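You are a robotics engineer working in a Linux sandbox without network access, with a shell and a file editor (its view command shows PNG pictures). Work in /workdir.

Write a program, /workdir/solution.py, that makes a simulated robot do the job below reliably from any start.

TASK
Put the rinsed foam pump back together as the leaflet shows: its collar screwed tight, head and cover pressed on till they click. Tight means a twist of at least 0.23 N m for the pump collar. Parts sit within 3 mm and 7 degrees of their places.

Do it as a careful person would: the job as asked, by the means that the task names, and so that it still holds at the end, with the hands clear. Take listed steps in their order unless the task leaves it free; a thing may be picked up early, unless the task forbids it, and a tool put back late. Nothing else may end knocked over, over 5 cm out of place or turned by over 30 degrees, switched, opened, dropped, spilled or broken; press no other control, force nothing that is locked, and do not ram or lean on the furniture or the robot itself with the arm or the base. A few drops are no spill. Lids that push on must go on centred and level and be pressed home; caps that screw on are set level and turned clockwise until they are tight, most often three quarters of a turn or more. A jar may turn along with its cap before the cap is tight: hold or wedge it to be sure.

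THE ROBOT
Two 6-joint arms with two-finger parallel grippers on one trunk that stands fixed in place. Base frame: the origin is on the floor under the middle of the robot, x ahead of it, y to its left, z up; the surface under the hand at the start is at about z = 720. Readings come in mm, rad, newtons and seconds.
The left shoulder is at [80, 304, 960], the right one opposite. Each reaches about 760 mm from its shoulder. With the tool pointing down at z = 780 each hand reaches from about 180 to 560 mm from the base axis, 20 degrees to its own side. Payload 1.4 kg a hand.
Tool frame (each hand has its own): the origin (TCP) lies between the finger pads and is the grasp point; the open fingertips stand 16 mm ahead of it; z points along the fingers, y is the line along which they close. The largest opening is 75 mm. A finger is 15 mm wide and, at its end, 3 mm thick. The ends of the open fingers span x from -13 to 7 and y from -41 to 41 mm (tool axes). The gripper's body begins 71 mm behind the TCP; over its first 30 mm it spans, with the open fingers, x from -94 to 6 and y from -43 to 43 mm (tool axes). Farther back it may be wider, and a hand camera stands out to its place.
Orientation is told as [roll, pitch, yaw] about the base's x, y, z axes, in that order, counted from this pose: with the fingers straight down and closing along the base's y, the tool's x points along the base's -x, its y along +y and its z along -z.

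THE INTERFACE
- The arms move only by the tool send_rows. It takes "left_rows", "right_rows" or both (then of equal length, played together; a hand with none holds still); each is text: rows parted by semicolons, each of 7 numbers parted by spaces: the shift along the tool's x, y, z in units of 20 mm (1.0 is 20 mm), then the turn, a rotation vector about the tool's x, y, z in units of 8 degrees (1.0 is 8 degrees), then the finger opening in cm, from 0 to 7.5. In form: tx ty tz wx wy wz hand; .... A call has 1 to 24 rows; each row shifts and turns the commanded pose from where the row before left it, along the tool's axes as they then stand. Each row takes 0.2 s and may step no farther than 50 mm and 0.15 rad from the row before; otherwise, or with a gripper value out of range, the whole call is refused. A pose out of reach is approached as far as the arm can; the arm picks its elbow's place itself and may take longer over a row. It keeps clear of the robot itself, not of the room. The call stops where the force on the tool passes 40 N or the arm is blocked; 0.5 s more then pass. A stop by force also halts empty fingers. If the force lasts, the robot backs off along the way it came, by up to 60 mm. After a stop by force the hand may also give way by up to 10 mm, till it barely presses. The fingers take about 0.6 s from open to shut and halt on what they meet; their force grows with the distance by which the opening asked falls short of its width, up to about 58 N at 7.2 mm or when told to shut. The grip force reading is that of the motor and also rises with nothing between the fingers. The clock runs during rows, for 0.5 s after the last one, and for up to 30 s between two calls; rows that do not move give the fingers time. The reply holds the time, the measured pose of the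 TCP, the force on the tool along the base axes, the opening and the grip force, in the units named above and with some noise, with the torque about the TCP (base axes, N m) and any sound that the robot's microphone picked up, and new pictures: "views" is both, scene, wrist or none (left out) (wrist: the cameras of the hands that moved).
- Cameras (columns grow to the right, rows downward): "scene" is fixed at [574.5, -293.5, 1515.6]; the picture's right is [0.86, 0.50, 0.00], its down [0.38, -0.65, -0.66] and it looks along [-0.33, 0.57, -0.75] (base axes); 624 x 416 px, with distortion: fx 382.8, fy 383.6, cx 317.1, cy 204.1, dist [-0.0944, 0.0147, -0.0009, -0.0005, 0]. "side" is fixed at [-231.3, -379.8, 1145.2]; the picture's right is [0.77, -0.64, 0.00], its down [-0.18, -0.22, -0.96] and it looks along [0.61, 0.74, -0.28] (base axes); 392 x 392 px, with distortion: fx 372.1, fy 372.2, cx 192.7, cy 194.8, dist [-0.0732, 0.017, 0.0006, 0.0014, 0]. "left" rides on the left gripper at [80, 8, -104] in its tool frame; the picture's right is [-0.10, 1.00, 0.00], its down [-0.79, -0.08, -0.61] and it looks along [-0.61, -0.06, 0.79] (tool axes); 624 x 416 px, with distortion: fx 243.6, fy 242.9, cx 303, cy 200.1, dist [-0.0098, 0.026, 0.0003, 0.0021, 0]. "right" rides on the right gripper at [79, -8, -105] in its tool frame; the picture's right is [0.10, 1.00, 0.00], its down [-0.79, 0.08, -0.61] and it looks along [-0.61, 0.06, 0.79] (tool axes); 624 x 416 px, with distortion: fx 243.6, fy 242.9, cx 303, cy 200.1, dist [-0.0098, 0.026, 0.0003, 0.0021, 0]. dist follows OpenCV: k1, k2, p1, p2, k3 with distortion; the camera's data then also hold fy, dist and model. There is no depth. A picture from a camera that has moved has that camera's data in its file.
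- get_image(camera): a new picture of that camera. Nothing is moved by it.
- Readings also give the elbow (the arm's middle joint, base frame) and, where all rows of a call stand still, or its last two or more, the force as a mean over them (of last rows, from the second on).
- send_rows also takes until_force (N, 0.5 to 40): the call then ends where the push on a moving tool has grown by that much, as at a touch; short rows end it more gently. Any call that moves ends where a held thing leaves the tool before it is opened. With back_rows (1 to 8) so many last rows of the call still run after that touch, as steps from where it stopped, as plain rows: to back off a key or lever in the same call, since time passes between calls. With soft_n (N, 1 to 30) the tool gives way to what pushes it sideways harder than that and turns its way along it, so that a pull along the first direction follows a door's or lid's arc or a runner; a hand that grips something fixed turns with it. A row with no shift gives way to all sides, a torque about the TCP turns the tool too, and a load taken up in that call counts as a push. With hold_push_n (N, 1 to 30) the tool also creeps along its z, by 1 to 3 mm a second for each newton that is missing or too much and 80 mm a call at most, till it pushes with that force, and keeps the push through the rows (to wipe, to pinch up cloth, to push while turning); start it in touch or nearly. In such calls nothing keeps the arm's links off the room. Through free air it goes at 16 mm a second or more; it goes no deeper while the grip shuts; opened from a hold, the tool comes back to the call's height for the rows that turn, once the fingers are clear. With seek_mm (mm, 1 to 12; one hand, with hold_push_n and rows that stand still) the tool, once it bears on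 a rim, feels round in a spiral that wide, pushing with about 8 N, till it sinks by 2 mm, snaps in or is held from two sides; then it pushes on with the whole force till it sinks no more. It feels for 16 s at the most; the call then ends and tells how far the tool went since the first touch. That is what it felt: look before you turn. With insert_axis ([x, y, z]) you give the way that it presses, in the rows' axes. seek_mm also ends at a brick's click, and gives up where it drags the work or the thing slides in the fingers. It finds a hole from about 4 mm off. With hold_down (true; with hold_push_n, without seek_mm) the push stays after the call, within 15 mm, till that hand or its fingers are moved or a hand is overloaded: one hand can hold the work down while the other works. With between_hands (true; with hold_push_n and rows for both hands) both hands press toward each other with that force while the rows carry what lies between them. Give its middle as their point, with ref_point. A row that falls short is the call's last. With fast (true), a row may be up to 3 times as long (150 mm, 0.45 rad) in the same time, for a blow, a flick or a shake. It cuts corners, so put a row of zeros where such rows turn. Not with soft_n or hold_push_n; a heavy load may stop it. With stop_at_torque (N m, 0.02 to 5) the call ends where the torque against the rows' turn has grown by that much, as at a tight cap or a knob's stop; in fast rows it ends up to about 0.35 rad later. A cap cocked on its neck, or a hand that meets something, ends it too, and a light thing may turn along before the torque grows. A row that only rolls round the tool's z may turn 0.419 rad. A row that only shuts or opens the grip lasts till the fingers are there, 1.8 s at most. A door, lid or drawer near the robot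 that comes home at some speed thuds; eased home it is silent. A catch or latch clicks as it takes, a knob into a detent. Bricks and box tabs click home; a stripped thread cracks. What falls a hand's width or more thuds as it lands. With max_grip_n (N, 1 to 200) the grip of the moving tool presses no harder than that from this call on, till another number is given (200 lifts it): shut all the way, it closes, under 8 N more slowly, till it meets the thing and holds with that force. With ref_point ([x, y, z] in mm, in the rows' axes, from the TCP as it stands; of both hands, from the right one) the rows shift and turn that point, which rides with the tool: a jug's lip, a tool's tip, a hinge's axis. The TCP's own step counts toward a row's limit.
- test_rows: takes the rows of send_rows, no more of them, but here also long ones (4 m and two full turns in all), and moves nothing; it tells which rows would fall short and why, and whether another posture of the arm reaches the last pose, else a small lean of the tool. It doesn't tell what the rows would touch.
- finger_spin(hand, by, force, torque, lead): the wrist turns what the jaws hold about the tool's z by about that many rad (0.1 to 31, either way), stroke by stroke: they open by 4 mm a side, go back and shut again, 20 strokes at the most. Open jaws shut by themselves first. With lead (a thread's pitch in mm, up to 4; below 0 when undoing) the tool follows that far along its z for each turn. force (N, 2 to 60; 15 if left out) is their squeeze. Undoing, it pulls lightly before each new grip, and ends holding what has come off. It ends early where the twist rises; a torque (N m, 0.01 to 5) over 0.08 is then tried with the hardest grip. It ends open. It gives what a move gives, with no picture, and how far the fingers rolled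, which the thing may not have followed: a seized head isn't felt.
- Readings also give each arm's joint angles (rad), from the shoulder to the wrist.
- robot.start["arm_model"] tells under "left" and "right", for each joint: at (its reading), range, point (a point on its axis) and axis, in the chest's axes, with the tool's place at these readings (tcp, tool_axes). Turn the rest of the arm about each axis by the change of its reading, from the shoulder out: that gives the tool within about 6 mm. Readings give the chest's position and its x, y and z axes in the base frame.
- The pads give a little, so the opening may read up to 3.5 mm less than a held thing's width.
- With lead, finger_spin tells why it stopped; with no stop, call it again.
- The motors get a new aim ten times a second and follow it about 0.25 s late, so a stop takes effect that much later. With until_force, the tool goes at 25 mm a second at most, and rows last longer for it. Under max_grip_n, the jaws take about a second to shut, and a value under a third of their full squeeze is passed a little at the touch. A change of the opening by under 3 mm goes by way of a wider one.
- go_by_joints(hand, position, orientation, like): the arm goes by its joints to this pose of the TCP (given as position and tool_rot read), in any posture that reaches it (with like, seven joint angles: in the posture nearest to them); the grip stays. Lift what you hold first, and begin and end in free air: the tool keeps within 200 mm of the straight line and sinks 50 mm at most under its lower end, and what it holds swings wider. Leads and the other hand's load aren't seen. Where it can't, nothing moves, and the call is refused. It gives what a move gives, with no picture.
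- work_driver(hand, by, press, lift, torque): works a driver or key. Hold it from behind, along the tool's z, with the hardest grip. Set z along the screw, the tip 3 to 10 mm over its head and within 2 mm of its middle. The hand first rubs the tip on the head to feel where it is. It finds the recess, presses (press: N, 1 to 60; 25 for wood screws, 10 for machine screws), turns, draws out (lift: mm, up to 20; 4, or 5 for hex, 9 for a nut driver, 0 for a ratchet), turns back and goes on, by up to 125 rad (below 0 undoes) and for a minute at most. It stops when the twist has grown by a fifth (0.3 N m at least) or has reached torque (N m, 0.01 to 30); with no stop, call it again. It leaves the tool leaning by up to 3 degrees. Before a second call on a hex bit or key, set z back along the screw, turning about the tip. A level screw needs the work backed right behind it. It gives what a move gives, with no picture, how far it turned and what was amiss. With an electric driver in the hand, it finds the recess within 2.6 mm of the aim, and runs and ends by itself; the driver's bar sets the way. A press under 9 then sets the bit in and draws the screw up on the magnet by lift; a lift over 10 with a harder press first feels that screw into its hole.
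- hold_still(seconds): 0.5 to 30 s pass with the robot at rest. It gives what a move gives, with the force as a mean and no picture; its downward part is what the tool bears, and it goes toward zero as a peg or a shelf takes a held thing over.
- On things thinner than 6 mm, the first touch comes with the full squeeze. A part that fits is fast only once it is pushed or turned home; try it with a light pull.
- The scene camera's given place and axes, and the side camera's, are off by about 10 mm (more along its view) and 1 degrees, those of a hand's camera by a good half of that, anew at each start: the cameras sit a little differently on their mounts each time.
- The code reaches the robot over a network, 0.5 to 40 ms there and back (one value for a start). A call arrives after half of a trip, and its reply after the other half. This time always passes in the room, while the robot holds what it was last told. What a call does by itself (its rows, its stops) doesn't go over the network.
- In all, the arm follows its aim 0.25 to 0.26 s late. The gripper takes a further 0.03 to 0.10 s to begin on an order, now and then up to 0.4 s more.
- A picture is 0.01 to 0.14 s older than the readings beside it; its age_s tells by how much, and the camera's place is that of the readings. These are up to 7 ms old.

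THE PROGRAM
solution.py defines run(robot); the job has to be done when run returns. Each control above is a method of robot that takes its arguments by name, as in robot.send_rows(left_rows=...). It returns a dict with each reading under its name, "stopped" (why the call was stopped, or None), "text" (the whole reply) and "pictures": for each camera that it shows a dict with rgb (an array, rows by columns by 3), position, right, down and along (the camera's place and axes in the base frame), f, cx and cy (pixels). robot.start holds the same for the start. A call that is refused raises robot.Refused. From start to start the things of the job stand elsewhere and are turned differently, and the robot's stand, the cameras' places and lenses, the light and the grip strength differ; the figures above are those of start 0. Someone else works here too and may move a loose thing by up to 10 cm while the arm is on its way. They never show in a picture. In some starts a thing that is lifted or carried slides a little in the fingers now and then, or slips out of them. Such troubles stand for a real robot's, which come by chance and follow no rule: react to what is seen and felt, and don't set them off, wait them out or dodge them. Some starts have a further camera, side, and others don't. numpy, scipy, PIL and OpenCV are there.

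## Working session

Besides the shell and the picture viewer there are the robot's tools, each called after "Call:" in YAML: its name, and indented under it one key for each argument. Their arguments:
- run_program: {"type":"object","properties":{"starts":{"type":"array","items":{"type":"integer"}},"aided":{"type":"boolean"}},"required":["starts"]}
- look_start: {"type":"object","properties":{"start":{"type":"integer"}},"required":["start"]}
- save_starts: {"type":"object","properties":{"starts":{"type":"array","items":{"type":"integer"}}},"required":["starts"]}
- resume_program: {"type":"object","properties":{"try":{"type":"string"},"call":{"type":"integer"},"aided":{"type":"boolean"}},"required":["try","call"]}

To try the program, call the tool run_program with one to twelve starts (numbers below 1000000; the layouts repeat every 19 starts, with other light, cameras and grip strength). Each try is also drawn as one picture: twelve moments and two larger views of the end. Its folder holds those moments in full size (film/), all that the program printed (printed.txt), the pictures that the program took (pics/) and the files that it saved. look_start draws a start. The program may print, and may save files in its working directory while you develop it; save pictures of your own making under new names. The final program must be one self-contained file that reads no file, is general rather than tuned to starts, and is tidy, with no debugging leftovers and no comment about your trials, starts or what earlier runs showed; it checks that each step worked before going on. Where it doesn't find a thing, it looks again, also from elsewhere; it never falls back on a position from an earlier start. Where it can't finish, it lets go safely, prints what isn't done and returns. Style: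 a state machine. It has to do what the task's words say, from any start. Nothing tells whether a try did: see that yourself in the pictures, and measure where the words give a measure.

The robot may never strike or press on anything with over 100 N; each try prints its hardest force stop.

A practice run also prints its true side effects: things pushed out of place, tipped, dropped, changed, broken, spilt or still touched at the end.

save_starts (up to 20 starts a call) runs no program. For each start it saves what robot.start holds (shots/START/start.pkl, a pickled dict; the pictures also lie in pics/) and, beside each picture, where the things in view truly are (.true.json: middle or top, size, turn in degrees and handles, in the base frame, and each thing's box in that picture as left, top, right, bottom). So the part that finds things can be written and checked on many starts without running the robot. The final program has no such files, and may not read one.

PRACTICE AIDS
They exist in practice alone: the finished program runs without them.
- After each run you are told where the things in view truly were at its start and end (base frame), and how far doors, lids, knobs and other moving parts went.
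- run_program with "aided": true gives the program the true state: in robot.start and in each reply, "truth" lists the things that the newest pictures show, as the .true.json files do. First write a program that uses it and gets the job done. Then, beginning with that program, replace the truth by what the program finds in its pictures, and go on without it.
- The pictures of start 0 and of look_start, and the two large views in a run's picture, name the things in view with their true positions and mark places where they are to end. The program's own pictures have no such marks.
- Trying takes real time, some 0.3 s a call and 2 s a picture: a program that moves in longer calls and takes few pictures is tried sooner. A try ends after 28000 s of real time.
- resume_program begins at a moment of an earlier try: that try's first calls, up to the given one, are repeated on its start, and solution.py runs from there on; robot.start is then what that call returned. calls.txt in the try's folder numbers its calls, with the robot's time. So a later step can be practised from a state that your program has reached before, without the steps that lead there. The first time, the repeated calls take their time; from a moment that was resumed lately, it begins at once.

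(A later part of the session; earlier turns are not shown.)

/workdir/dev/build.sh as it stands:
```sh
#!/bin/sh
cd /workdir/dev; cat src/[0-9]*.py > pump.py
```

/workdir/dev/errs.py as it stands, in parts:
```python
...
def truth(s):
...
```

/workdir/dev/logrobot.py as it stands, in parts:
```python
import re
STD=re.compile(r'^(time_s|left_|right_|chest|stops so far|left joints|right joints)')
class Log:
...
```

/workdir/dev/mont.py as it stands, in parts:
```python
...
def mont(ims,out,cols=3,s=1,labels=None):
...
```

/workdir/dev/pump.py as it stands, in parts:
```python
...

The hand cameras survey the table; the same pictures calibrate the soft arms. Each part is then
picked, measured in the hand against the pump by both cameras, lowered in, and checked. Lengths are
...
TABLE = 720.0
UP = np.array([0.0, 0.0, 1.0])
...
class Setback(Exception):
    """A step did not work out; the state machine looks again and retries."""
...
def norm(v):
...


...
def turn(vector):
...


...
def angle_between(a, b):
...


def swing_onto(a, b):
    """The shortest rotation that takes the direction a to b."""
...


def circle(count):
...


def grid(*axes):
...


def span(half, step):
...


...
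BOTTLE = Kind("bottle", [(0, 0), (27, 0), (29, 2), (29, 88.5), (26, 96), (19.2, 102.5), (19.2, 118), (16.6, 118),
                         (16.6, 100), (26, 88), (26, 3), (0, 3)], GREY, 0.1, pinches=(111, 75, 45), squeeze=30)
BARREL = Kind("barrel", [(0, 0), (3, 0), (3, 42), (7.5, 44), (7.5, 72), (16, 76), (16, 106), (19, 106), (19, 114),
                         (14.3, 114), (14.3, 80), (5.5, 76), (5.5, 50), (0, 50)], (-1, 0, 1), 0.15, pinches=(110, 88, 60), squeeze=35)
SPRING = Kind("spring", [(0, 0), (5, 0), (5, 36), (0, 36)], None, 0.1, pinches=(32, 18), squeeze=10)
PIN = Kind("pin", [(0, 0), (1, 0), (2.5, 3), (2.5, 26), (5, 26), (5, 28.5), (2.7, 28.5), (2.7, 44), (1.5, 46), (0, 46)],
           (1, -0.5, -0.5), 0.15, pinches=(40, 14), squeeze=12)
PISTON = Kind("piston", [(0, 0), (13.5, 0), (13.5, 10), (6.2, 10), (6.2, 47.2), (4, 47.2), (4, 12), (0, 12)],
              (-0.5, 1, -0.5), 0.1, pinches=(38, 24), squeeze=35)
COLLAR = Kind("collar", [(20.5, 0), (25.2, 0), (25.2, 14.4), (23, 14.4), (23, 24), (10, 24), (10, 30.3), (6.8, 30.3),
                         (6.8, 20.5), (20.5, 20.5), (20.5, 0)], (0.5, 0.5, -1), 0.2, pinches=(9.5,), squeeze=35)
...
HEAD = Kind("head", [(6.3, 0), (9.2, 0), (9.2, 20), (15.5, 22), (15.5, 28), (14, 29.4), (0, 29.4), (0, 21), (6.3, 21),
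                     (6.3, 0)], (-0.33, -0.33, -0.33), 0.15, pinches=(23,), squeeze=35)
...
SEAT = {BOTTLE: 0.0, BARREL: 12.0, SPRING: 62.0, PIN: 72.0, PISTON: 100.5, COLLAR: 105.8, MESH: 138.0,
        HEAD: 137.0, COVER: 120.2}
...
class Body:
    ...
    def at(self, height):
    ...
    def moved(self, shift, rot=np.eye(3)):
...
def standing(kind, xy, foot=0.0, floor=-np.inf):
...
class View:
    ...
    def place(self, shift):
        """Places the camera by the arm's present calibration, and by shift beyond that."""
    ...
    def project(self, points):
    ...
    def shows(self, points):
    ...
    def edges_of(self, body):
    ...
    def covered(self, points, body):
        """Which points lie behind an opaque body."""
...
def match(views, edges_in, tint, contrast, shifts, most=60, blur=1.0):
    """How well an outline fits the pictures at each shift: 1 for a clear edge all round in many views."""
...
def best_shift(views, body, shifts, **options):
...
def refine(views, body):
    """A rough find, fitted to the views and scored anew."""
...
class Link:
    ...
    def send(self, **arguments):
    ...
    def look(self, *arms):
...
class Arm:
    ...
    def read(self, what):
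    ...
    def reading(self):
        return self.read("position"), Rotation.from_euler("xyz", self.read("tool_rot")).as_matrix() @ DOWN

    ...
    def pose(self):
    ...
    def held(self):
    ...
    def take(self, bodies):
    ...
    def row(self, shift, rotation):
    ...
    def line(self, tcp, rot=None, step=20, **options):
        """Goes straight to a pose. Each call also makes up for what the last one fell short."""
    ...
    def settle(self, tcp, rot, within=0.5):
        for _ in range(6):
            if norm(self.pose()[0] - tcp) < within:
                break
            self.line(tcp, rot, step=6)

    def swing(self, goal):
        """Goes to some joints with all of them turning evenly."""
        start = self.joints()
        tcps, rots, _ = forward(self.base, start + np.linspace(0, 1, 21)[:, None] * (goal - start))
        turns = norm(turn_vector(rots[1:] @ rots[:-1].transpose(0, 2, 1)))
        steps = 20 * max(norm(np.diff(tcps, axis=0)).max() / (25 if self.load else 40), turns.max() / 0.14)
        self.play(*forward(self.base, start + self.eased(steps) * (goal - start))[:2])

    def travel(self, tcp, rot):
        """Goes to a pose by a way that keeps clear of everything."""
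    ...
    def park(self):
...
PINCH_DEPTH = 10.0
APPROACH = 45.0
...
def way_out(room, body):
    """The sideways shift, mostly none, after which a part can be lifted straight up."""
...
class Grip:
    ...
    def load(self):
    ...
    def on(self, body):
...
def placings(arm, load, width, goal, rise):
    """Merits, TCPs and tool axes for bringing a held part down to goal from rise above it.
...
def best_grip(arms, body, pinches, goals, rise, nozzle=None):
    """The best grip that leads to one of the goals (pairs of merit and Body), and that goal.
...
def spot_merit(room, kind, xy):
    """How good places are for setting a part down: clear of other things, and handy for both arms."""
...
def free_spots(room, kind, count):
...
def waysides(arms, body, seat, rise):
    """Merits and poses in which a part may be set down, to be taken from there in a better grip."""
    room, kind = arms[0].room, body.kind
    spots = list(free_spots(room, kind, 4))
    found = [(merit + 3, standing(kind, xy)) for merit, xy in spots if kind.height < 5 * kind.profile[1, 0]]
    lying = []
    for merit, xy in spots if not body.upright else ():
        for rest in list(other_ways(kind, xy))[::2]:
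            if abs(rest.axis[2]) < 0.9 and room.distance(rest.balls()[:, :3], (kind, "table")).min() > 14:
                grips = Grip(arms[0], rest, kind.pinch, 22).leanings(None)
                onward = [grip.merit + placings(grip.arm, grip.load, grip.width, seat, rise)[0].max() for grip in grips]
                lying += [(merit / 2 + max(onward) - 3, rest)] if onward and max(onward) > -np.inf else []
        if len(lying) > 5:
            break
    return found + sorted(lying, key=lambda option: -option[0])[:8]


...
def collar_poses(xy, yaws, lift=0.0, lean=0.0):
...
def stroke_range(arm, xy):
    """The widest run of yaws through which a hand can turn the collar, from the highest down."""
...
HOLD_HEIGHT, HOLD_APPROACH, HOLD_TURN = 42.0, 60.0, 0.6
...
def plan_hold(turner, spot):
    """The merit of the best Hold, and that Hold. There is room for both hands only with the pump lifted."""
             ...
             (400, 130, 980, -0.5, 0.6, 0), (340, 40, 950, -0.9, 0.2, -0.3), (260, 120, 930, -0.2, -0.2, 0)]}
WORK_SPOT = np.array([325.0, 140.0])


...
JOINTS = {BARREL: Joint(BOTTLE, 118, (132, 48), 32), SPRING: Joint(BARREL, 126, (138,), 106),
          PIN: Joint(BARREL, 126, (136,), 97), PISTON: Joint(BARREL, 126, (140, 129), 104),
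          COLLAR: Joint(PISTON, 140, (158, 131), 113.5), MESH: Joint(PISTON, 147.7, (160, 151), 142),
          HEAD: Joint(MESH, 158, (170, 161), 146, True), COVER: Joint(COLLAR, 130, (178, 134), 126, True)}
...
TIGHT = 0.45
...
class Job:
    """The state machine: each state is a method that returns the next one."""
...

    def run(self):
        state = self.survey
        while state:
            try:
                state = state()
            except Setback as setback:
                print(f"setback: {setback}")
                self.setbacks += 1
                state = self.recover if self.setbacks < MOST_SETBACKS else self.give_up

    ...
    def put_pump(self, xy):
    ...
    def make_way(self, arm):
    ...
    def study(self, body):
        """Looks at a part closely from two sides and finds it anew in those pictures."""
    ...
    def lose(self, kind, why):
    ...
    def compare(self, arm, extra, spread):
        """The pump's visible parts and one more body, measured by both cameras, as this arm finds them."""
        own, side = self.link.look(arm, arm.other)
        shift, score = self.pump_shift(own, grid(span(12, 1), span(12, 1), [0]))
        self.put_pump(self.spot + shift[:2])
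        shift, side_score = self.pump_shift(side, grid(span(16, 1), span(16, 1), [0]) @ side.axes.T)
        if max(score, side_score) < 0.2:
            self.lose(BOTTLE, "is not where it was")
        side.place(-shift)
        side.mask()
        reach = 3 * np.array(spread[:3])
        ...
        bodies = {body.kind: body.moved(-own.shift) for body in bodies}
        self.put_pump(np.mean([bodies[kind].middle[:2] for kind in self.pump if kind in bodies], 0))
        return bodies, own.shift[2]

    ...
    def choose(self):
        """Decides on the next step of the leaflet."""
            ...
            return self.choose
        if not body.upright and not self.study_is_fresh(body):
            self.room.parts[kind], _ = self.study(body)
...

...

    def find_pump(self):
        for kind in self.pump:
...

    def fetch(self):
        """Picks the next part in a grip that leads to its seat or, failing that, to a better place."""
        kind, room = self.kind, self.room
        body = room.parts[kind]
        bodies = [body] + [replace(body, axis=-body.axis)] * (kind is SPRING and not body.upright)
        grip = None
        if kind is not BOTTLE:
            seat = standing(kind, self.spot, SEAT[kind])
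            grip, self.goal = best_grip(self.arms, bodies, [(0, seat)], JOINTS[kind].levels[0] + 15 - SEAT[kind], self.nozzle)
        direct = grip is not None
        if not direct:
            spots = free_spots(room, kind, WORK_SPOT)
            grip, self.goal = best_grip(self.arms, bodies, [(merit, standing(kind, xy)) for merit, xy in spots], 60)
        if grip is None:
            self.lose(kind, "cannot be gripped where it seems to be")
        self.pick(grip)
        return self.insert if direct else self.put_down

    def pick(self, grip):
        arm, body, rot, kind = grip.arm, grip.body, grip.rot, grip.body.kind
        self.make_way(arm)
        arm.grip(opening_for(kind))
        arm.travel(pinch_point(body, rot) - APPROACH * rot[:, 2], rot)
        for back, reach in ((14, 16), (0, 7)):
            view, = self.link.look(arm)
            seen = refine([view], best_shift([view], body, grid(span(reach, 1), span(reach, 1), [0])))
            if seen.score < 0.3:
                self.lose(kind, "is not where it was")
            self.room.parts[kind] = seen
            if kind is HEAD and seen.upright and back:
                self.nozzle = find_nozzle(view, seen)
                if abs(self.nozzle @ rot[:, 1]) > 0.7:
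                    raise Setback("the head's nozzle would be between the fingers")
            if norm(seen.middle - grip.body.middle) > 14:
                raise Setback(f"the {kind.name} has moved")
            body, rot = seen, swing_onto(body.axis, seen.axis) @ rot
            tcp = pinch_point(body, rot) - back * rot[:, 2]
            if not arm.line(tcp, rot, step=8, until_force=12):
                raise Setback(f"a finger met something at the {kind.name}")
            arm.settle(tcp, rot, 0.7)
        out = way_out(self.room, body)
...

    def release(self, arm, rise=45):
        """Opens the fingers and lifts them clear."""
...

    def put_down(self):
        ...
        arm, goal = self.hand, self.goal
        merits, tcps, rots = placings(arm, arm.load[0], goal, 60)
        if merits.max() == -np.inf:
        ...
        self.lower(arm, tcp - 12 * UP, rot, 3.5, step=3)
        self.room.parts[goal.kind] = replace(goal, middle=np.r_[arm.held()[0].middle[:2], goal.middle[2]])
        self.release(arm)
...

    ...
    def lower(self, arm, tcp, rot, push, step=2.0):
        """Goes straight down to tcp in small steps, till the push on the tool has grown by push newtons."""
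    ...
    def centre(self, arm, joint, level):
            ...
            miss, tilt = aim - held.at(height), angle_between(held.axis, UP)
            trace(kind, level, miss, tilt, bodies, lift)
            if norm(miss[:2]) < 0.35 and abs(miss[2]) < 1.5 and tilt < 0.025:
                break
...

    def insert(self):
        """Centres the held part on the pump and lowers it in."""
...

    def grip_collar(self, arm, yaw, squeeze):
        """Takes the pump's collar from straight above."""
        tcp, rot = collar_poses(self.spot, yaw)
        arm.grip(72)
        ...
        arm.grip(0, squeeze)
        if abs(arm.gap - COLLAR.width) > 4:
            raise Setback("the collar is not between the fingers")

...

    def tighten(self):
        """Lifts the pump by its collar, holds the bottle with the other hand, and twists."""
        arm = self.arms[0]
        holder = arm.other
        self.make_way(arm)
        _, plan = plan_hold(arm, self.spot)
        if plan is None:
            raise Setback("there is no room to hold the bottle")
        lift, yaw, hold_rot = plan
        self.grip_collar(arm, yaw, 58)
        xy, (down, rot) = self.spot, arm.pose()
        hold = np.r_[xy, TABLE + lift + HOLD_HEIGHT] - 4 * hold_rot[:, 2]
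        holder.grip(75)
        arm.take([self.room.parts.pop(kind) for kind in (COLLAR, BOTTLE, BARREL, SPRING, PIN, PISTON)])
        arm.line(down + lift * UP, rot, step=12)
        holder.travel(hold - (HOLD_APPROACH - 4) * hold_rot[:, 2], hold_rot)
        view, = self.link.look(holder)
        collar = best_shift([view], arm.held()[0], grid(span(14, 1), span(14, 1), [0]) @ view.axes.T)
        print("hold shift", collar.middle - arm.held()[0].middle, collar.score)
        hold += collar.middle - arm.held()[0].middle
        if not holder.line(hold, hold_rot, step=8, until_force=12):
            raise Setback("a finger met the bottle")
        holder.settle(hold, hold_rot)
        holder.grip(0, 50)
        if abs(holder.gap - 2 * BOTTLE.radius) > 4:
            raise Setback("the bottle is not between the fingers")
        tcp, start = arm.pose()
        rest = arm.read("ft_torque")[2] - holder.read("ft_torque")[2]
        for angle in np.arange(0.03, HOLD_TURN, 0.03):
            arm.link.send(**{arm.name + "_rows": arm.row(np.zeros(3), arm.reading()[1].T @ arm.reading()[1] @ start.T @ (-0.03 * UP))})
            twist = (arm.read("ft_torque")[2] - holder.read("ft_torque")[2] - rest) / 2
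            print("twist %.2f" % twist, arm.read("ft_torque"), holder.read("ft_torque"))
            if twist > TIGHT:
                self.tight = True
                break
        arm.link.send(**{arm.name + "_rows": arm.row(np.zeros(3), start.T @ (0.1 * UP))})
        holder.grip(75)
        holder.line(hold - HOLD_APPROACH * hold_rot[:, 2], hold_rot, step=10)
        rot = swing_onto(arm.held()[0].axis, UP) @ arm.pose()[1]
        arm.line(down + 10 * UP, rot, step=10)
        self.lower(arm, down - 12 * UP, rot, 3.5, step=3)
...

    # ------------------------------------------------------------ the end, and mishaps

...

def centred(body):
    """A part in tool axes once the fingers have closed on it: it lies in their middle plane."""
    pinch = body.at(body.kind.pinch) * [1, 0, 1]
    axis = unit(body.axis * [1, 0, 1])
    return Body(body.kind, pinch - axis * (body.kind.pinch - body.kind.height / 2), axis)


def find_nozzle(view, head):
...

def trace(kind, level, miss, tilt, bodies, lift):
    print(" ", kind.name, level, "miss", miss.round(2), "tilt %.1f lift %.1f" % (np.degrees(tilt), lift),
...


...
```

```bash
cd /workdir/dev; python3 - <<'E'
p='src/7_job.py'; s=open(p).read()
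s=s.replace("WORK_SPOT = np.array([325.0, 140.0])\n","")
a=s.index('        if not body.upright and not self.study_is_fresh'); b=s.index('    def find_pump')
s=s[:a]+'''        if not body.upright:
            seen, _ = self.study(body)
            if seen is None:
                self.lose(kind, "is not where it seemed to be")
            self.room.parts[kind] = seen
        return self.fetch

    def stands_well(self, bottle):
        xy = bottle.middle[:2]
        return (spot_merit(self.room, BOTTLE, xy[None])[0] > min(next(free_spots(self.room, BOTTLE, 1))[0] - 0.8, 0.5)
                and len(stroke_range(self.arms[0], xy)) > 35)

'''+s[b:]
a=s.index('    def fetch(self):'); b=s.index('    def release(')
s=s[:a]+'''    def fetch(self):
        """Picks the next part in a grip that leads to its seat or, failing that, to a better place."""
        kind = self.kind
        body, merit, grip, seat, rise = self.room.parts[kind], -np.inf, None, None, 60
        if kind is not BOTTLE:
            seat, rise = standing(kind, self.spot, SEAT[kind]), JOINTS[kind].levels[0] + 15 - SEAT[kind]
            merit, grip, _ = best_grip(self.arms, body, [kind.pinch], [(0, seat)], rise, self.nozzle)
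        self.goal = None
        if merit < 1.5:
            _, other, self.goal = best_grip(self.arms, body, kind.pinches, waysides(self.arms, body, seat, rise), 60)
            grip = other or grip
        if grip is None:
            self.lose(kind, "cannot be gripped where it seems to be")
        self.pick(grip)
        return self.put_down if self.goal else self.insert

    def pick(self, grip):
        arm, kind, planned = grip.arm, grip.body.kind, grip.body.middle
        self.make_way(arm)
        arm.grip(grip.opening)
        arm.travel(grip.tcp - APPROACH * grip.rot[:, 2], grip.rot)
        for back, reach in ((14, 16), (0, 7)):
            view, = self.link.look(arm)
            seen = refine([view], best_shift([view], grip.body, grid(span(reach, 1), span(reach, 1), [0])))
            trace("pick", view, seen, grip.body)
            if seen.score < 0.3:
                self.lose(kind, "is not where it was")
            self.room.parts[kind] = seen
            if kind is HEAD and seen.upright and back:
                self.nozzle = find_nozzle(view, seen)
                if abs(self.nozzle @ grip.rot[:, 1]) > 0.7:
                    raise Setback("the head's nozzle would be between the fingers")
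            if norm(seen.middle - planned) > 14:
                raise Setback(f"the {kind.name} has moved")
            grip = grip.on(seen)
            tcp = grip.tcp - back * grip.rot[:, 2]
            if not arm.line(tcp, grip.rot, step=8, until_force=12):
                raise Setback(f"a finger met something at the {kind.name}")
            arm.settle(tcp, grip.rot, 0.7)
        out = way_out(self.room, seen)
        arm.grip(0, kind.squeeze)
        trace("gap", arm.gap, grip.width)
        if not (max(grip.width - 4.5, 1) < arm.gap < grip.width + 5):
            arm.grip(grip.opening)
            self.lose(kind, "is not between the fingers")
        arm.take([self.room.parts.pop(kind)])
        arm.load = [centred(arm.load[0], grip.pinch)]
        if out.any():
            arm.line(arm.pose()[0] + out, grip.rot, step=6)
        arm.line(arm.pose()[0] + 50 * UP, grip.rot, step=12)

'''+s[b:]
s=s.replace("placings(arm, arm.load[0], goal, 60)","placings(arm, arm.load[0], arm.gap, goal, 60)")
s=s.replace('''def centred(body):''','''def centred(body, height):''').replace('''    pinch = body.at(body.kind.pinch) * [1, 0, 1]
''','''    pinch = body.at(height) * [1, 0, 1]
''').replace("axis * (body.kind.pinch - body.kind.height / 2), axis)","axis * (height - body.kind.height / 2), axis)")
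s=s.replace("replace(goal, middle=np.r_[arm.held()[0].middle[:2], goal.middle[2]])","replace(goal, middle=np.r_[arm.held()[0].middle[:2], goal.middle[2]])")
s=s.replace("trace(kind, level, miss, tilt, bodies, lift)\n            if norm","trace(\"centre\", kind, level, miss, tilt, bodies, lift)\n            if norm")
a=s.index('def trace('); b=s.index('def run(')
s=s[:a]+'''def trace(*what):
    pass


'''+s[b:]
s=s.replace('''        self.put_pump(np.mean([bodies[kind]''','''        trace("compare", own, side, bodies)
        self.put_pump(np.mean([bodies[kind]''')
s=s.replace("def grip_collar(self, arm, yaw, squeeze):","def grip_collar(self, arm, yaw, squeeze, lean=0.0):").replace("collar_poses(self.spot, yaw)","collar_poses(self.spot, yaw, 0, lean)").replace("COLLAR.width)","2 * COLLAR.radius)")
a=s.index('    def tighten(self):'); b=s.index('    # ------------------------------------------------------------ the end')
s=s[:a]+'''    def tighten(self):
        """Lifts the pump by its collar, holds the bottle with the other hand, and twists."""
        arm = self.arms[0]
        holder = arm.other
        self.make_way(arm)
        _, hold = plan_hold(arm, self.spot)
        if hold is None:
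            raise Setback("there is no room to hold the bottle")
        self.grip_collar(arm, hold.yaw, 58, hold.lean)
        down, rot = arm.pose()
        holder.grip(75)
        arm.take([self.room.parts.pop(kind) for kind in (COLLAR, BOTTLE, BARREL, SPRING, PIN, PISTON)])
        arm.line(down + hold.lift * UP, rot, step=12)
        arm.travel(*collar_poses(hold.xy, hold.yaw, hold.lift, hold.lean))
        tcp = np.r_[hold.xy, TABLE + hold.lift + HOLD_HEIGHT] - 4 * hold.rot[:, 2]
        holder.travel(tcp - (HOLD_APPROACH - 4) * hold.rot[:, 2], hold.rot)
        view, = self.link.look(holder)
        bottle = best_shift([view], arm.held()[1], grid(span(14, 1), span(14, 1), [0]) @ view.axes.T)
        trace("hold", view, bottle, arm.held()[1])
        tcp = bottle.at(HOLD_HEIGHT) - 4 * hold.rot[:, 2]
        if not holder.line(tcp, hold.rot, step=8, until_force=12):
            raise Setback("a finger met the bottle")
        holder.settle(tcp, hold.rot)
        holder.grip(0, 50)
        if abs(holder.gap - 2 * BOTTLE.radius) > 4:
            raise Setback("the bottle is not between the fingers")
        rest = arm.read("ft_torque")[2] - holder.read("ft_torque")[2]
        for _ in range(int(HOLD_TURN / 0.03)):
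            arm.twist(-0.03)
            twist = (arm.read("ft_torque")[2] - holder.read("ft_torque")[2] - rest) / 2
            trace("twist", twist, arm, holder)
            if twist > TIGHT:
                self.tight = True
                break
        arm.twist(0.1)
        holder.grip(75)
        holder.line(tcp - HOLD_APPROACH * hold.rot[:, 2], hold.rot, step=10)
        holder.park()
        rot = swing_onto(arm.held()[0].axis, UP) @ arm.pose()[1]
        arm.travel(down + 45 * UP, rot)
        arm.line(down + 10 * UP, rot, step=10)
        self.lower(arm, down - 12 * UP, rot, 3.5, step=3)
        self.put_pump(arm.held()[0].middle)
        self.release(arm)
        return self.choose

'''+s[b:]
open(p,'w').write(s)
p='src/5_arm.py'; s=open(p).read()
s=s.replace('''    def swing(self, goal):''','''    def twist(self, angle):
        """Turns the hand about the plumb line through what it pinches."""
        tcp, rot = self.pose()
        rotation = rot.T @ (angle * UP)
        pinch = np.array([0, 0, PINCH_DEPTH])
        self.link.send(**{self.name + "_rows": self.row(pinch - turn(rotation) @ pinch, rotation)})

    def swing(self, goal):''')
s=s.replace('''        for _ in range(6):
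            if norm(self.pose()[0] - tcp) < within:
                break
''','''        """Makes up for sag and friction, but does not go on pushing against something."""
        rest = self.read("ft_force")
        for _ in range(6):
            if norm(self.pose()[0] - tcp) < within or norm(self.read("ft_force") - rest) > 6:
                break
''')
open(p,'w').write(s)
p='src/6_plans.py'; s=open(p).read()
s=s.replace('for merit, xy in spots if not body.upright else ():','for merit, xy in spots if seat and not body.upright else ():')
open(p,'w').write(s)
E
sh build.sh
cat > devrun.py <<'E'
"""Development wrapper: logs, overlays, truth."""
import re,time,pickle,traceback,os,cv2,numpy as np
import pump; from pump import *
np.set_printoptions(suppress=True,linewidth=200,precision=1)
STD=re.compile(r'^(time_s|left_|right_|chest|stops so far|left joints|right joints)')
G={'n':0,'pics':0,'T':{},'job':None,'k':0}
class Log:
    def __init__(s,robot): s.robot=robot; s.start=robot.start; s.Refused=robot.Refused
    def send_rows(s,**kw):
        r=s.robot.send_rows(**kw); G['n']+=1; G['pics']+=len(r.get('pictures') or {})
        if r.get('pictures') and 'truth' in r: G['T']={t['name'].split()[-1]:t for t in r['truth']}
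        for l in r['text'].split('\n'):
            if l.strip() and not STD.match(l) and '.png' not in l and l!='taken': print('   [%d] %s'%(G['n'],l[:200]))
        return r
def overlay(view,bodies,half=70,sc=4):
    im=(255*np.clip(view.rgb*0.55,0,1)**0.8).astype(np.uint8)[:,:,::-1].copy()
    c=view.project(bodies[-1].middle); half=int(max(half,1.0*243*bodies[-1].kind.height/norm(bodies[-1].middle-view.eye))); half=min(half,150); sc=420/(2*half)
    M=np.array([[sc,0,(half-c[0])*sc],[0,sc,(half-c[1])*sc]]); im=cv2.warpAffine(im,M,(420,420),flags=cv2.INTER_CUBIC)
    for b in bodies:
        p,_,o=view.edges_of(b); keep=view.shows(p)
        for x in bodies:
            if x is not b and keep.any(): keep[keep]=~view.covered(p[keep],x)
        for u,oo in zip(view.project(p[keep]),o[keep]): cv2.circle(im,tuple(np.round((M@np.r_[u,1])*8).astype(int)),5,(0,0,255) if oo.any() else (0,255,0),-1,cv2.LINE_AA,3)
    return im
def save(tag,im):
    os.makedirs('ov',exist_ok=True); G['k']+=1; name='%03d_%s'%(G['k'],tag); cv2.imwrite('ov/%s.jpg'%name,im); return name
def dump(name,**kw):
    job=G['job']; r=dict(job.link.reply); r['pictures']={k:{**p,'rgb':cv2.imencode('.png',p['rgb'])[1]} for k,p in r['pictures'].items()}
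    B=lambda b:(b.kind.name,b.middle,b.axis,b.floor,b.score)
    kw={k:[B(b) for b in v] if isinstance(v,list) else v for k,v in kw.items()}
    pickle.dump(dict(reply=r,arms=[(a.error,a.eye,a.eye_axes,[B(b) for b in a.load]) for a in job.arms],blocks=job.room.blocks,parts=[B(b) for b in job.room.parts.values()],pump=[k.name for k in job.pump],T=G['T'],**kw),open('ov/%s.pkl'%name,'wb'))
def tr(name):
    t=G['T'].get(name); return t and np.array(t['centre'])
def trace(what,*a):
    job=G['job']
    if what in('pick','hold','seen'):
        view,seen,was=a; n=save(what+'_'+seen.kind.name,overlay(view,[seen])); dump(n,seen=[seen],was=[was],hand=view.arm.name)
        t=G['T'].get(seen.kind.name)
        print('  %s %s d%s s%.2f tilt%.0f'%(n,view.arm.name[0],seen.middle-was.middle,seen.score,np.degrees(angle_between(seen.axis,UP))),t and 'T%s %s'%(seen.middle-t['centre'],t['tilt']) or '')
    elif what=='compare':
        own,side,bodies=a; bs=[b.moved(own.shift) for b in bodies.values()]
        n=save('cmp_'+bs[-1].kind.name,np.hstack([overlay(own,bs),overlay(side,bs)])); dump(n,seen=bs,hand=own.arm.name,shifts=(own.shift,side.shift)); G['last']=n
    elif what=='centre':
        kind,level,miss,tilt,bodies,lift=a; t,b=tr(kind.name),tr('bottle')
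        print('  %s L%d miss%s tilt%.1f lift%.1f'%(G['last'],level,miss,np.degrees(tilt),lift),' '.join('%s%.2f'%(k.name[:3],b.score) for k,b in bodies.items()),
              'T d%s foot%.0f tilt%s'%((b-t)[:2],t[2]-720-kind.height/2,G['T'][kind.name]['tilt']) if t is not None and b is not None else '')
    elif what=='twist': print('  twist %.2f'%a[0],a[1].read('ft_torque')[2],a[2].read('ft_torque')[2],'yaw %.1f'%np.degrees(a[1].read('tool_rot')[2]))
    else: print(' ',what,*[np.round(x,2) if isinstance(x,(float,np.ndarray)) else x for x in a])
pump.trace=trace
def run(robot):
    t0=time.time(); job=G['job']=Job(Log(robot))
    for name in 'survey choose find_pump fetch put_down insert check screw unscrew tighten press recover finish give_up reseat stand_pump'.split():
        if hasattr(job,name):
            def wrap(f,name=name):
                def g():
                    if name!='choose': print('%s %s call%d pics%d real%.0f sim%.0f'%(name.upper(),job.kind and job.kind.name,G['n'],G['pics'],time.time()-t0,job.link.reply['time_s']),flush=True)
                    return f()
                return g
            setattr(job,name,wrap(getattr(job,name)))
    pump.MOST_SETBACKS=int(os.environ.get('MS',G.get('most',8)))
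    try: job.run()
    except Exception: print(traceback.format_exc())
    print('END calls %d pics %d real %.0f setbacks %d'%(G['n'],G['pics'],time.time()-t0,job.setbacks))
E
cp ../solution.py exp_hold.py; cat > ../solution.py <<'E'
import sys; sys.path.insert(0,'/workdir/dev')
from devrun import run
E
```

```text
(no output)
```

Call:
run_program:
  starts: [17]
  aided: true

```text
start 17: the program crashed; ended at 0 s after 0 calls; force stops 0; side effects: none; picture: runs/027_start17/film.png
truly, at the start (base frame, mm): pump bottle middle [296.0, 210.0, 779.0], turned 71.0 degrees; pump barrel middle [406.0, 444.0, 732.0], turned -48.0 degrees; pump spring middle [228.0, 423.0, 738.0], turned -150.0 degrees; valve pin middle [332.0, 310.0, 748.0], turned -87.0 degrees; pump piston middle [479.0, -18.0, 743.0], turned 152.0 degrees; foam mesh middle [448.0, 440.0, 730.0], turned 50.0 degrees; pump collar middle [383.0, 180.0, 735.0], turned 96.0 degrees; pump head middle [496.0, 212.0, 734.0], turned -9.0 degrees; pump cover middle [344.0, 58.0, 747.0], turned -173.0 degrees; filter housing middle [305.0, -145.0, 785.0], turned -90.0 degrees; filter housing middle [393.0, -145.0, 785.0], turned -90.0 degrees; parts holder middle [377.0, 313.0, 762.0], turned -87.0 degrees; sediment cartridge middle [305.0, -240.0, 777.0], turned -90.0 degrees; filter housing middle [481.0, -145.0, 785.0], turned -90.0 degrees; drip grid middle [227.0, -200.0, 733.0], turned -90.0 degrees; carbon cartridge middle [393.0, -240.0, 777.0], turned -90.0 degrees
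truly, at the end (base frame, mm): pump bottle middle [296.0, 210.0, 779.0], turned 71.0 degrees; pump barrel middle [406.0, 444.0, 732.0], turned -48.0 degrees; pump spring middle [228.0, 423.0, 738.0], turned -150.0 degrees; valve pin middle [332.0, 310.0, 748.0], turned -87.0 degrees; pump piston middle [479.0, -18.0, 743.0], turned 152.0 degrees; foam mesh middle [448.0, 440.0, 730.0], turned 50.0 degrees; pump collar middle [383.0, 180.0, 735.0], turned 96.0 degrees; pump head middle [496.0, 212.0, 734.0], turned -9.0 degrees; pump cover middle [344.0, 58.0, 747.0], turned -173.0 degrees; filter housing middle [305.0, -145.0, 785.0], turned -90.0 degrees; filter housing middle [393.0, -145.0, 785.0], turned -90.0 degrees; parts holder middle [377.0, 313.0, 762.0], turned -87.0 degrees; sediment cartridge middle [305.0, -240.0, 777.0], turned -90.0 degrees; filter housing middle [481.0, -145.0, 785.0], turned -90.0 degrees; drip grid middle [227.0, -200.0, 733.0], turned -90.0 degrees; carbon cartridge middle [393.0, -240.0, 777.0], turned -90.0 degrees
Traceback (most recent call last):
  File "solution.py", line 2, in <module>
    from devrun import run
  File "/workdir/dev/devrun.py", line 3, in <module>
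    import pump; from pump import *
    ^^^^^^^^^^^
  File "/workdir/dev/pump.py", line 1912
    @property
             ^
IndentationError: unindent does not match any outer indentation level
```

```bash
cd /workdir/dev; grep -n "def run(\|def trace\|^class \|def find_nozzle\|def tighten" src/7_job.py; python3 - <<'E'
p='/workdir/dev/src/7_job.py'; s=open(p).read()
i=s.index('def trace(*what):\n    pass\n\n\n')+len('def trace(*what):\n    pass\n\n\n')
s=s[:i]+'def run(robot):\n    Job(robot).run()\n'
open(p,'w').write(s)
E
sh build.sh; python3 -c "import devrun"; wc -l src/7_job.py; grep -n "trace(" src/7_job.py; python3 -m pyflakes pump.py
```

```text
14:class Joint:
32:class Job:
46:    def run(self):
436:    def tighten(self):
515:def find_nozzle(view, head):
521:def trace(*what):
525:def run(self):
915:    def tighten(self):
993:def find_nozzle(view, head):
999:def trace(kind, level, miss, tilt, bodies, lift):
1004:def run(robot):
526 src/7_job.py
176:        trace("compare", own, side, bodies)
238:            trace("pick", view, seen, grip.body)
255:        trace("gap", arm.gap, grip.width)
319:            trace("centre", kind, level, miss, tilt, bodies, lift)
454:        trace("hold", view, bottle, arm.held()[1])
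466:            trace("twist", twist, arm, holder)
521:def trace(*what):
python3.13: No module named pyflakes
```

Call:
run_program:
  starts: [17,2]
  aided: true

```text
start 17: the program ran to its end; ended at 396 s after 258 calls; force stops 0; side effects: pump barrel is still touched; picture: runs/028_start17/film.png
truly, at the start (base frame, mm): pump bottle middle [296.0, 210.0, 779.0], turned 71.0 degrees; pump barrel middle [406.0, 444.0, 732.0], turned -48.0 degrees; pump spring middle [228.0, 423.0, 738.0], turned -150.0 degrees; valve pin middle [332.0, 310.0, 748.0], turned -87.0 degrees; pump piston middle [479.0, -18.0, 743.0], turned 152.0 degrees; foam mesh middle [448.0, 440.0, 730.0], turned 50.0 degrees; pump collar middle [383.0, 180.0, 735.0], turned 96.0 degrees; pump head middle [496.0, 212.0, 734.0], turned -9.0 degrees; pump cover middle [344.0, 58.0, 747.0], turned -173.0 degrees; filter housing middle [305.0, -145.0, 785.0], turned -90.0 degrees; filter housing middle [393.0, -145.0, 785.0], turned -90.0 degrees; parts holder middle [377.0, 313.0, 762.0], turned -87.0 degrees; sediment cartridge middle [305.0, -240.0, 777.0], turned -90.0 degrees; filter housing middle [481.0, -145.0, 785.0], turned -90.0 degrees; drip grid middle [227.0, -200.0, 733.0], turned -90.0 degrees; carbon cartridge middle [393.0, -240.0, 777.0], turned -90.0 degrees
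truly, at the end (base frame, mm): pump bottle middle [259.0, 168.0, 779.0], turned 71.0 degrees; pump barrel middle [258.0, 167.0, 819.0], turned -4.0 degrees; pump spring middle [228.0, 423.0, 738.0], turned -150.0 degrees; valve pin middle [332.0, 310.0, 748.0], turned -87.0 degrees; pump piston middle [479.0, -18.0, 743.0], turned 152.0 degrees; foam mesh middle [448.0, 440.0, 730.0], turned 50.0 degrees; pump collar middle [383.0, 180.0, 735.0], turned 96.0 degrees; pump head middle [496.0, 212.0, 734.0], turned -9.0 degrees; pump cover middle [344.0, 58.0, 747.0], turned -173.0 degrees; parts holder middle [377.0, 313.0, 762.0], turned -87.0 degrees; filter housing middle [305.0, -145.0, 785.0], turned -90.0 degrees; filter housing middle [393.0, -145.0, 785.0], turned -90.0 degrees; leaflet middle [642.0, 210.0, 853.0], turned -90.0 degrees; filter housing middle [481.0, -145.0, 785.0], turned -90.0 degrees; drip grid middle [227.0, -200.0, 733.0], turned -90.0 degrees; sediment cartridge middle [305.0, -240.0, 777.0], turned -90.0 degrees
18 real168 sim109
FETCH barrel call72 pics21 real204 sim133
  003_pick_barrel l d[-0.6  0.2  1.2] s0.65 tilt78 T[-18.2   8.1   3.2] 80
  004_pick_barrel l d[0.3 0.3 0.4] s0.63 tilt79 T[-17.9   8.4   3.6] 80
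  gap 37.2 38.0
   [90] stopped in row 7 (left hand): the held thing left the tool; the commanded pose is now the measured one
setback: the barrel left the fingers
RECOVER barrel call90 pics23 real233 sim158
FETCH barrel call100 pics28 real271 sim183
  005_pick_barrel l d[-1.  -0.5  1.7] s0.66 tilt78 T[-17.8   6.8   4.1] 80
  006_pick_barrel l d[ 1.   0.6 -0. ] s0.62 tilt79 T[-16.8   7.4   4.1] 80
  gap 37.4 38.0
INSERT barrel call116 pics30 real304 sim204
  007_cmp_barrel L132 miss[-2.3 -2.8 -0.1] tilt1.4 lift3.2 bot0.56 bar0.55 T d[-1.  0.] foot122 tilt2
setback: the barrel is not seen in the fingers
RECOVER barrel call132 pics34 real366 sim232
INSERT barrel call132 pics34 real366 sim232
  009_cmp_barrel L132 miss[-2.2 -2.1  1.4] tilt0.3 lift-0.7 bot0.67 bar0.67 T d[-1. -2.] foot125 tilt1
setback: the barrel is not seen in the fingers
RECOVER barrel call154 pics38 real429 sim261
INSERT barrel call154 pics38 real429 sim261
  011_cmp_barrel L132 miss[-0.7 -3.   1. ] tilt0.1 lift-1.5 bot0.65 bar0.67 T d[ 0. -2.] foot125 tilt1
setback: the barrel is not seen in the fingers
RECOVER barrel call171 pics42 real485 sim285
INSERT barrel call171 pics42 real485 sim285
  013_cmp_barrel L132 miss[ 0.1 -1.4  2.2] tilt0.2 lift-1.3 bot0.61 bar0.68 T d[1. 0.] foot124 tilt1
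  014_cmp_barrel L48 miss[-0.5  1.5  2.4] tilt0.7 lift-1.6 bot0.49 bar0.35 T d[-1.  1.] foot42 tilt0
setback: the barrel is not seen in the fingers
RECOVER barrel call197 pics48 real554 sim316
INSERT barrel call197 pics48 real554 sim316
  016_cmp_barrel L132 miss[-1.6 -1.9  3. ] tilt0.4 lift-1.8 bot0.65 bar0.64 T d[-1. -1.] foot125 tilt1
setback: the barrel is not seen in the fingers
RECOVER barrel call220 pics52 real620 sim346
INSERT barrel call220 pics52 real620 sim346
  018_cmp_barrel L132 miss[-0.4 -0.9  1.6] tilt0.2 lift-1.1 bot0.66 bar0.61 T d[0. 0.] foot125 tilt1
setback: the barrel is not seen in the fingers
RECOVER barrel call242 pics56 real679 sim373
INSERT barrel call242 pics56 real679 sim373
  020_cmp_barrel L132 miss[-0.  -1.8  2.2] tilt0.3 lift-1.7 bot0.65 bar0.71 T d[ 1. -1.] foot125 tilt1
setback: the barrel is not seen in the fingers
GIVE_UP barrel call258 pics60 real731 sim396
Not done: barrel, spring, pin, piston, collar, mesh, head, cover
END calls 258 pics 60 real 731 setbacks 8

start 2: the program ran to its end; ended at 645 s after 514 calls; force stops 0; side effects: pump collar is still touched; picture: runs/028_start2/film.png
truly, at the start (base frame, mm): pump bottle middle [386.0, 217.0, 779.0], turned 45.0 degrees; pump barrel middle [270.0, 161.0, 732.0], turned 179.0 degrees; pump spring middle [469.0, 184.0, 738.0], turned 3.0 degrees; valve pin middle [350.0, 364.0, 748.0], turned -80.0 degrees; pump piston middle [472.0, 104.0, 743.0], turned 70.0 degrees; foam mesh middle [485.0, 232.0, 730.0], turned -112.0 degrees; pump collar middle [388.0, 67.0, 735.0], turned 160.0 degrees; pump head middle [334.0, -25.0, 734.0], turned -24.0 degrees; pump cover middle [260.0, 59.0, 747.0], turned 68.0 degrees; filter housing middle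 [305.0, -145.0, 785.0], turned -90.0 degrees; filter housing middle [393.0, -145.0, 785.0], turned -90.0 degrees; parts holder middle [394.0, 372.0, 762.0], turned -80.0 degrees; sediment cartridge middle [305.0, -240.0, 777.0], turned -90.0 degrees; drip grid middle [227.0, -200.0, 733.0], turned -90.0 degrees; filter housing middle [481.0, -145.0, 785.0], turned -90.0 degrees; carbon cartridge middle [393.0, -240.0, 777.0], turned -90.0 degrees
truly, at the end (base frame, mm): pump bottle middle [386.0, 217.0, 779.0], turned 45.0 degrees; pump barrel middle [386.0, 218.0, 789.0], turned -25.0 degrees; pump spring middle [386.0, 218.0, 800.0], turned 88.0 degrees; valve pin middle [386.0, 218.0, 815.0], turned -171.0 degrees; pump piston middle [387.0, 218.0, 844.0], turned 50.0 degrees; foam mesh middle [485.0, 232.0, 730.0], turned -112.0 degrees; pump collar middle [384.0, 218.0, 873.0], turned 171.0 degrees; pump head middle [334.0, -25.0, 734.0], turned -24.0 degrees; pump cover middle [260.0, 59.0, 747.0], turned 68.0 degrees; parts holder middle [394.0, 372.0, 762.0], turned -80.0 degrees; leaflet middle [633.0, 306.0, 853.0], turned -88.0 degrees; filter housing middle [305.0, -145.0, 785.0], turned -90.0 degrees; filter housing middle [393.0, -145.0, 785.0], turned -90.0 degrees; filter housing middle [481.0, -145.0, 785.0], turned -90.0 degrees; drip grid middle [227.0, -200.0, 733.0], turned -90.0 degrees; sediment cartridge middle [305.0, -240.0, 777.0], turned -90.0 degrees
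ft-4.4 bot0.80 bar0.88 pin0.86 T d[ 0. -1.] foot136 tilt1
pin reached 88.2 of 88.5 [ 1.3 -0.3 -0.2]
CHECK pin call362 pics63 real808 sim467
FETCH piston call368 pics64 real821 sim479
  026_pick_piston l d[1.7 1.1 0. ] s0.74 tilt0 T[-3.1 -4.4  0.6] 0
  027_pick_piston l d[ 0.7 -0.   0.3] s0.73 tilt0 T[-2.4 -4.4  0.9] 0
  gap 12.3 12.4
INSERT piston call385 pics66 real849 sim498
  028_cmp_piston L140 miss[ 3.  -0.   0.1] tilt1.0 lift-4.0 bot0.78 bar0.91 pis0.86 T d[ 3. -1.] foot140 tilt0
  029_cmp_piston L129 miss[0.5 0.5 0.2] tilt0.3 lift-4.0 bot0.78 bar0.85 pis0.84 T d[0. 0.] foot128 tilt1
  030_cmp_piston L129 miss[-0.9 -0.2 -0.8] tilt0.5 lift-4.0 bot0.78 bar0.82 pis0.81 T d[-1. -1.] foot130 tilt1
  031_cmp_piston L129 miss[0.6 0.2 0.8] tilt0.4 lift-4.3 bot0.81 bar0.75 pis0.81 T d[0. 0.] foot128 tilt1
  032_cmp_piston L129 miss[ 0.1  0.4 -0.3] tilt0.1 lift-4.2 bot0.79 bar0.90 pis0.82 T d[0. 0.] foot129 tilt1
  033_cmp_piston L129 miss[-0.1  0.1 -0.2] tilt0.1 lift-3.9 bot0.77 bar0.89 pis0.79 T d[-1.  0.] foot129 tilt1
piston reached 100.7 of 100.5 [ 0.8 -0.4  1.6]
CHECK piston call457 pics78 real996 sim571
piston check: high -0.7 tilt 1.2 score 0.86
FETCH collar call458 pics80 real1000 sim572
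  035_pick_collar l d[ 1.9 -0.2 -0.1] s0.70 tilt0 T[-3.5 -5.   0. ] 0
  036_pick_collar l d[ 1.5  0.6 -0.5] s0.68 tilt0 T[-2.  -4.3 -0.5] 0
  gap 50.1 50.4
INSERT collar call479 pics82 real1040 sim602
  037_cmp_collar L158 miss[ 1.7  1.8 -1.8] tilt1.3 lift-0.6 bot0.66 bar0.81 pis0.85 col0.88 T d[2. 1.] foot160 tilt0
  038_cmp_collar L131 miss[-2.4 -1.3  6. ] tilt0.8 lift-5.1 bot0.77 bar0.00 pis0.44 col0.66 T d[ 0. -2.] foot131 tilt1
setback: the bottle is not where it was
RECOVER collar call514 pics88 real1119 sim645
INSERT collar call514 pics88 real1119 sim645
Traceback (most recent call last):
  File "/workdir/dev/devrun.py", line 61, in run
    try: job.run()
         ~~~~~~~^^
  File "/workdir/dev/pump.py", line 1427, in run
    state = state()
  File "/workdir/dev/devrun.py", line 57, in g
    return f()
  File "/workdir/dev/pump.py", line 1711, in insert
    (last, rot), watch = plan_insertion(arm, standing(kind, self.spot, seat), rise, np.r_[self.spot, TABLE + joint.mouth])
                                                            ^^^^^^^^^
  File "/workdir/dev/pump.py", line 1440, in spot
    return self.room.parts[BOTTLE].middle[:2]
           ~~~~~~~~~~~~~~~^^^^^^^^
KeyError: <pump.Kind object at 0x7f36733f4ad0>

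END calls 514 pics 88 real 1119 setbacks 1
```

```bash
cd /workdir; head -14 runs/028_start17/printed.txt; echo; head -52 runs/028_start2/printed.txt; cat > dev/ov.py <<'E'
import sys,glob,cv2; sys.path.insert(0,'/workdir/dev'); from mont import mont
import numpy as np
run=glob.glob('/workdir/runs/%s'%sys.argv[1])[0]; ims=[];labels=[]
for k in sys.argv[2:]:
    for f in sorted(glob.glob('%s/ov/%03d_*.jpg'%(run,int(k)))):
        im=cv2.imread(f)
        for j in range(im.shape[1]//420): ims.append(im[:,j*420:(j+1)*420]); labels.append(f.split('/')[-1][:-4])
mont(ims,'/tmp/m.png',4,1,labels)
E
python3 dev/ov.py 028_start17 3 4 7 8 14 15
```

```text
SURVEY bottle call0 pics0 real1 sim0
FETCH bottle call36 pics16 real122 sim60
  001_pick_bottle l d[0.8 0.7 1.7] s0.68 tilt0 T[-9.7  6.2  5.6] 0
  002_pick_bottle l d[-1.3 -1.1  1.2] s0.57 tilt0 T[-11.    5.1   6.8] 0
  gap 38.5 38.4
PUT_DOWN bottle call55 pics18 real168 sim109
FETCH barrel call72 pics21 real204 sim133
  003_pick_barrel l d[-0.6  0.2  1.2] s0.65 tilt78 T[-18.2   8.1   3.2] 80
  004_pick_barrel l d[0.3 0.3 0.4] s0.63 tilt79 T[-17.9   8.4   3.6] 80
  gap 37.2 38.0
   [90] stopped in row 7 (left hand): the held thing left the tool; the commanded pose is now the measured one
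setback: the barrel left the fingers
RECOVER barrel call90 pics23 real233 sim158
FETCH barrel call100 pics28 real271 sim183

SURVEY bottle call0 pics0 real1 sim0
FETCH barrel call44 pics18 real164 sim106
  001_pick_barrel l d[ 0.5  2.3 -2.1] s0.69 tilt80 T[-1.8 -1.8  3.4] 80
  002_pick_barrel l d[ 0.  -1.4 -0.7] s0.64 tilt80 T[-1.7 -3.1  2.7] 80
  gap 37.1 38.0
INSERT barrel call60 pics20 real192 sim129
  003_cmp_barrel L132 miss[ 0.8  3.7 -1.2] tilt0.3 lift1.3 bot0.64 bar0.48 T d[3. 3.] foot131 tilt2
  004_cmp_barrel L132 miss[ 0.7 -1.9  5.1] tilt1.8 lift-2.0 bot0.64 bar0.62 T d[2. 0.] foot129 tilt2
  005_cmp_barrel L132 miss[-1.6  1.3 -1.1] tilt1.7 lift-1.5 bot0.61 bar0.56 T d[2. 0.] foot134 tilt2
  006_cmp_barrel L48 miss[1.5 1.8 0.1] tilt1.2 lift-0.3 bot0.56 bar0.33 T d[3. 0.] foot50 tilt1
  007_cmp_barrel L48 miss[-0.4 -1.8 -3.8] tilt0.3 lift1.3 bot0.57 bar0.42 T d[ 0. -2.] foot51 tilt2
  008_cmp_barrel L48 miss[ 0.3 -0.5  1.1] tilt0.1 lift0.6 bot0.59 bar0.44 T d[1. 0.] foot46 tilt1
  009_cmp_barrel L48 miss[0.2 0.2 2. ] tilt0.2 lift-0.8 bot0.63 bar0.39 T d[1. 0.] foot47 tilt1
  010_cmp_barrel L48 miss[-0.1  0.5 -1.9] tilt1.4 lift-0.2 bot0.61 bar0.39 T d[0. 0.] foot49 tilt1
barrel reached 16.1 of 12.0 [-1.9  0.4  6.8]
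CHECK barrel call166 pics36 real420 sim240
barrel check: high 5.1 tilt 0.6 score 0.81
FETCH spring call167 pics38 real423 sim241
  012_pick_spring l d[1.8 1.5 0.1] s0.68 tilt0 T[-2.9 -4.6 -0.1] 0
  013_pick_spring l d[ 1.4 -1.   0. ] s0.71 tilt0 T[-1.4 -5.6 -0.1] 0
  gap 8.7 10.0
INSERT spring call192 pics40 real474 sim282
  014_cmp_spring L138 miss[-8.1  2.9  1.3] tilt0.5 lift-4.9 bot0.82 bar0.81 spr0.67 T d[-8.  3.] foot138 tilt1
  015_cmp_spring L138 miss[ 0.9 -1.6  0. ] tilt0.4 lift-4.9 bot0.79 bar0.89 spr0.57 T d[ 1. -1.] foot139 tilt1
  016_cmp_spring L138 miss[-1.   1.7  0.2] tilt0.8 lift-5.0 bot0.78 bar0.84 spr0.52 T d[-1.  1.] foot139 tilt1
  017_cmp_spring L138 miss[0.4 0.7 2.1] tilt0.3 lift-4.9 bot0.79 bar0.88 spr0.51 T d[ 0. -1.] foot137 tilt0
  018_cmp_spring L138 miss[-0.8 -1.6 -0.1] tilt0.4 lift-5.1 bot0.82 bar0.86 spr0.55 T d[-1. -2.] foot139 tilt0
spring reached 97.9 of 98.0 [ 0.8  0.  -0.1]
CHECK spring call263 pics50 real618 sim358
FETCH pin call268 pics51 real631 sim368
  019_pick_pin l d[ 2.1  3.3 -0. ] s0.76 tilt0 T[ 0.4  1.1 -0. ] 0
  020_pick_pin l d[ 0.4  0.2 -0. ] s0.75 tilt0 T[ 0.7  1.3 -0.1] 0
  gap 4.8 5.6
INSERT pin call283 pics53 real656 sim387
  021_cmp_pin L136 miss[ 3.9  4.4 -3.1] tilt0.4 lift-4.7 bot0.80 bar0.91 pin0.85 T d[5. 4.] foot139 tilt2
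  022_cmp_pin L136 miss[ 1.  -0.9  0.9] tilt0.2 lift-4.8 bot0.80 bar0.93 pin0.86 T d[ 1. -2.] foot135 tilt1
  023_cmp_pin L136 miss[0.3 1.  0.5] tilt0.1 lift-4.6 bot0.79 bar0.93 pin0.88 T d[1. 0.] foot136 tilt1
  024_cmp_pin L136 miss[ 1.  -0.2 -0.9] tilt0.1 lift-4.4 bot0.79 bar0.93 pin0.86 T d[ 1. -1.] foot137 tilt1
  025_cmp_pin L136 miss[-0.5 -0.5  0.4] tilt0.2 lift-4.4 bot0.80 bar0.88 pin0.86 T d[ 0. -1.] foot136 tilt1
pin reached 88.2 of 88.5 [ 1.3 -0.3 -0.2]
CHECK pin call362 pics63 real808 sim467
FETCH piston call368 pics64 real821 sim479
  026_pick_piston l d[1.7 1.1 0. ] s0.74 tilt0 T[-3.1 -4.4  0.6] 0
  027_pick_piston l d[ 0.7 -0.   0.3] s0.73 tilt0 T[-2.4 -4.4  0.9] 0
  gap 12.3 12.4
INSERT piston call385 pics66 real849 sim498
  028_cmp_piston L140 miss[ 3.  -0.   0.1] tilt1.0 lift-4.0 bot0.78 bar0.91 pis0.86 T d[ 3. -1.] foot140 tilt0
  029_cmp_piston L129 miss[0.5 0.5 0.2] tilt0.3 lift-4.0 bot0.78 bar0.85 pis0.84 T d[0. 0.] foot128 tilt1
  030_cmp_piston L129 miss[-0.9 -0.2 -0.8] tilt0.5 lift-4.0 bot0.78 bar0.82 pis0.81 T d[-1. -1.] foot130 tilt1
  031_cmp_piston L129 miss[0.6 0.2 0.8] tilt0.4 lift-4.3 bot0.81 bar0.75 pis0.81 T d[0. 0.] foot128 tilt1
  032_cmp_piston L129 miss[ 0.1  0.4 -0.3] tilt0.1 lift-4.2 bot0.79 bar0.90 pis0.82 T d[0. 0.] foot129 tilt1
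  033_cmp_piston L129 miss[-0.1  0.1 -0.2] tilt0.1 lift-3.9 bot0.77 bar0.89 pis0.79 T d[-1.  0.] foot129 tilt1
```

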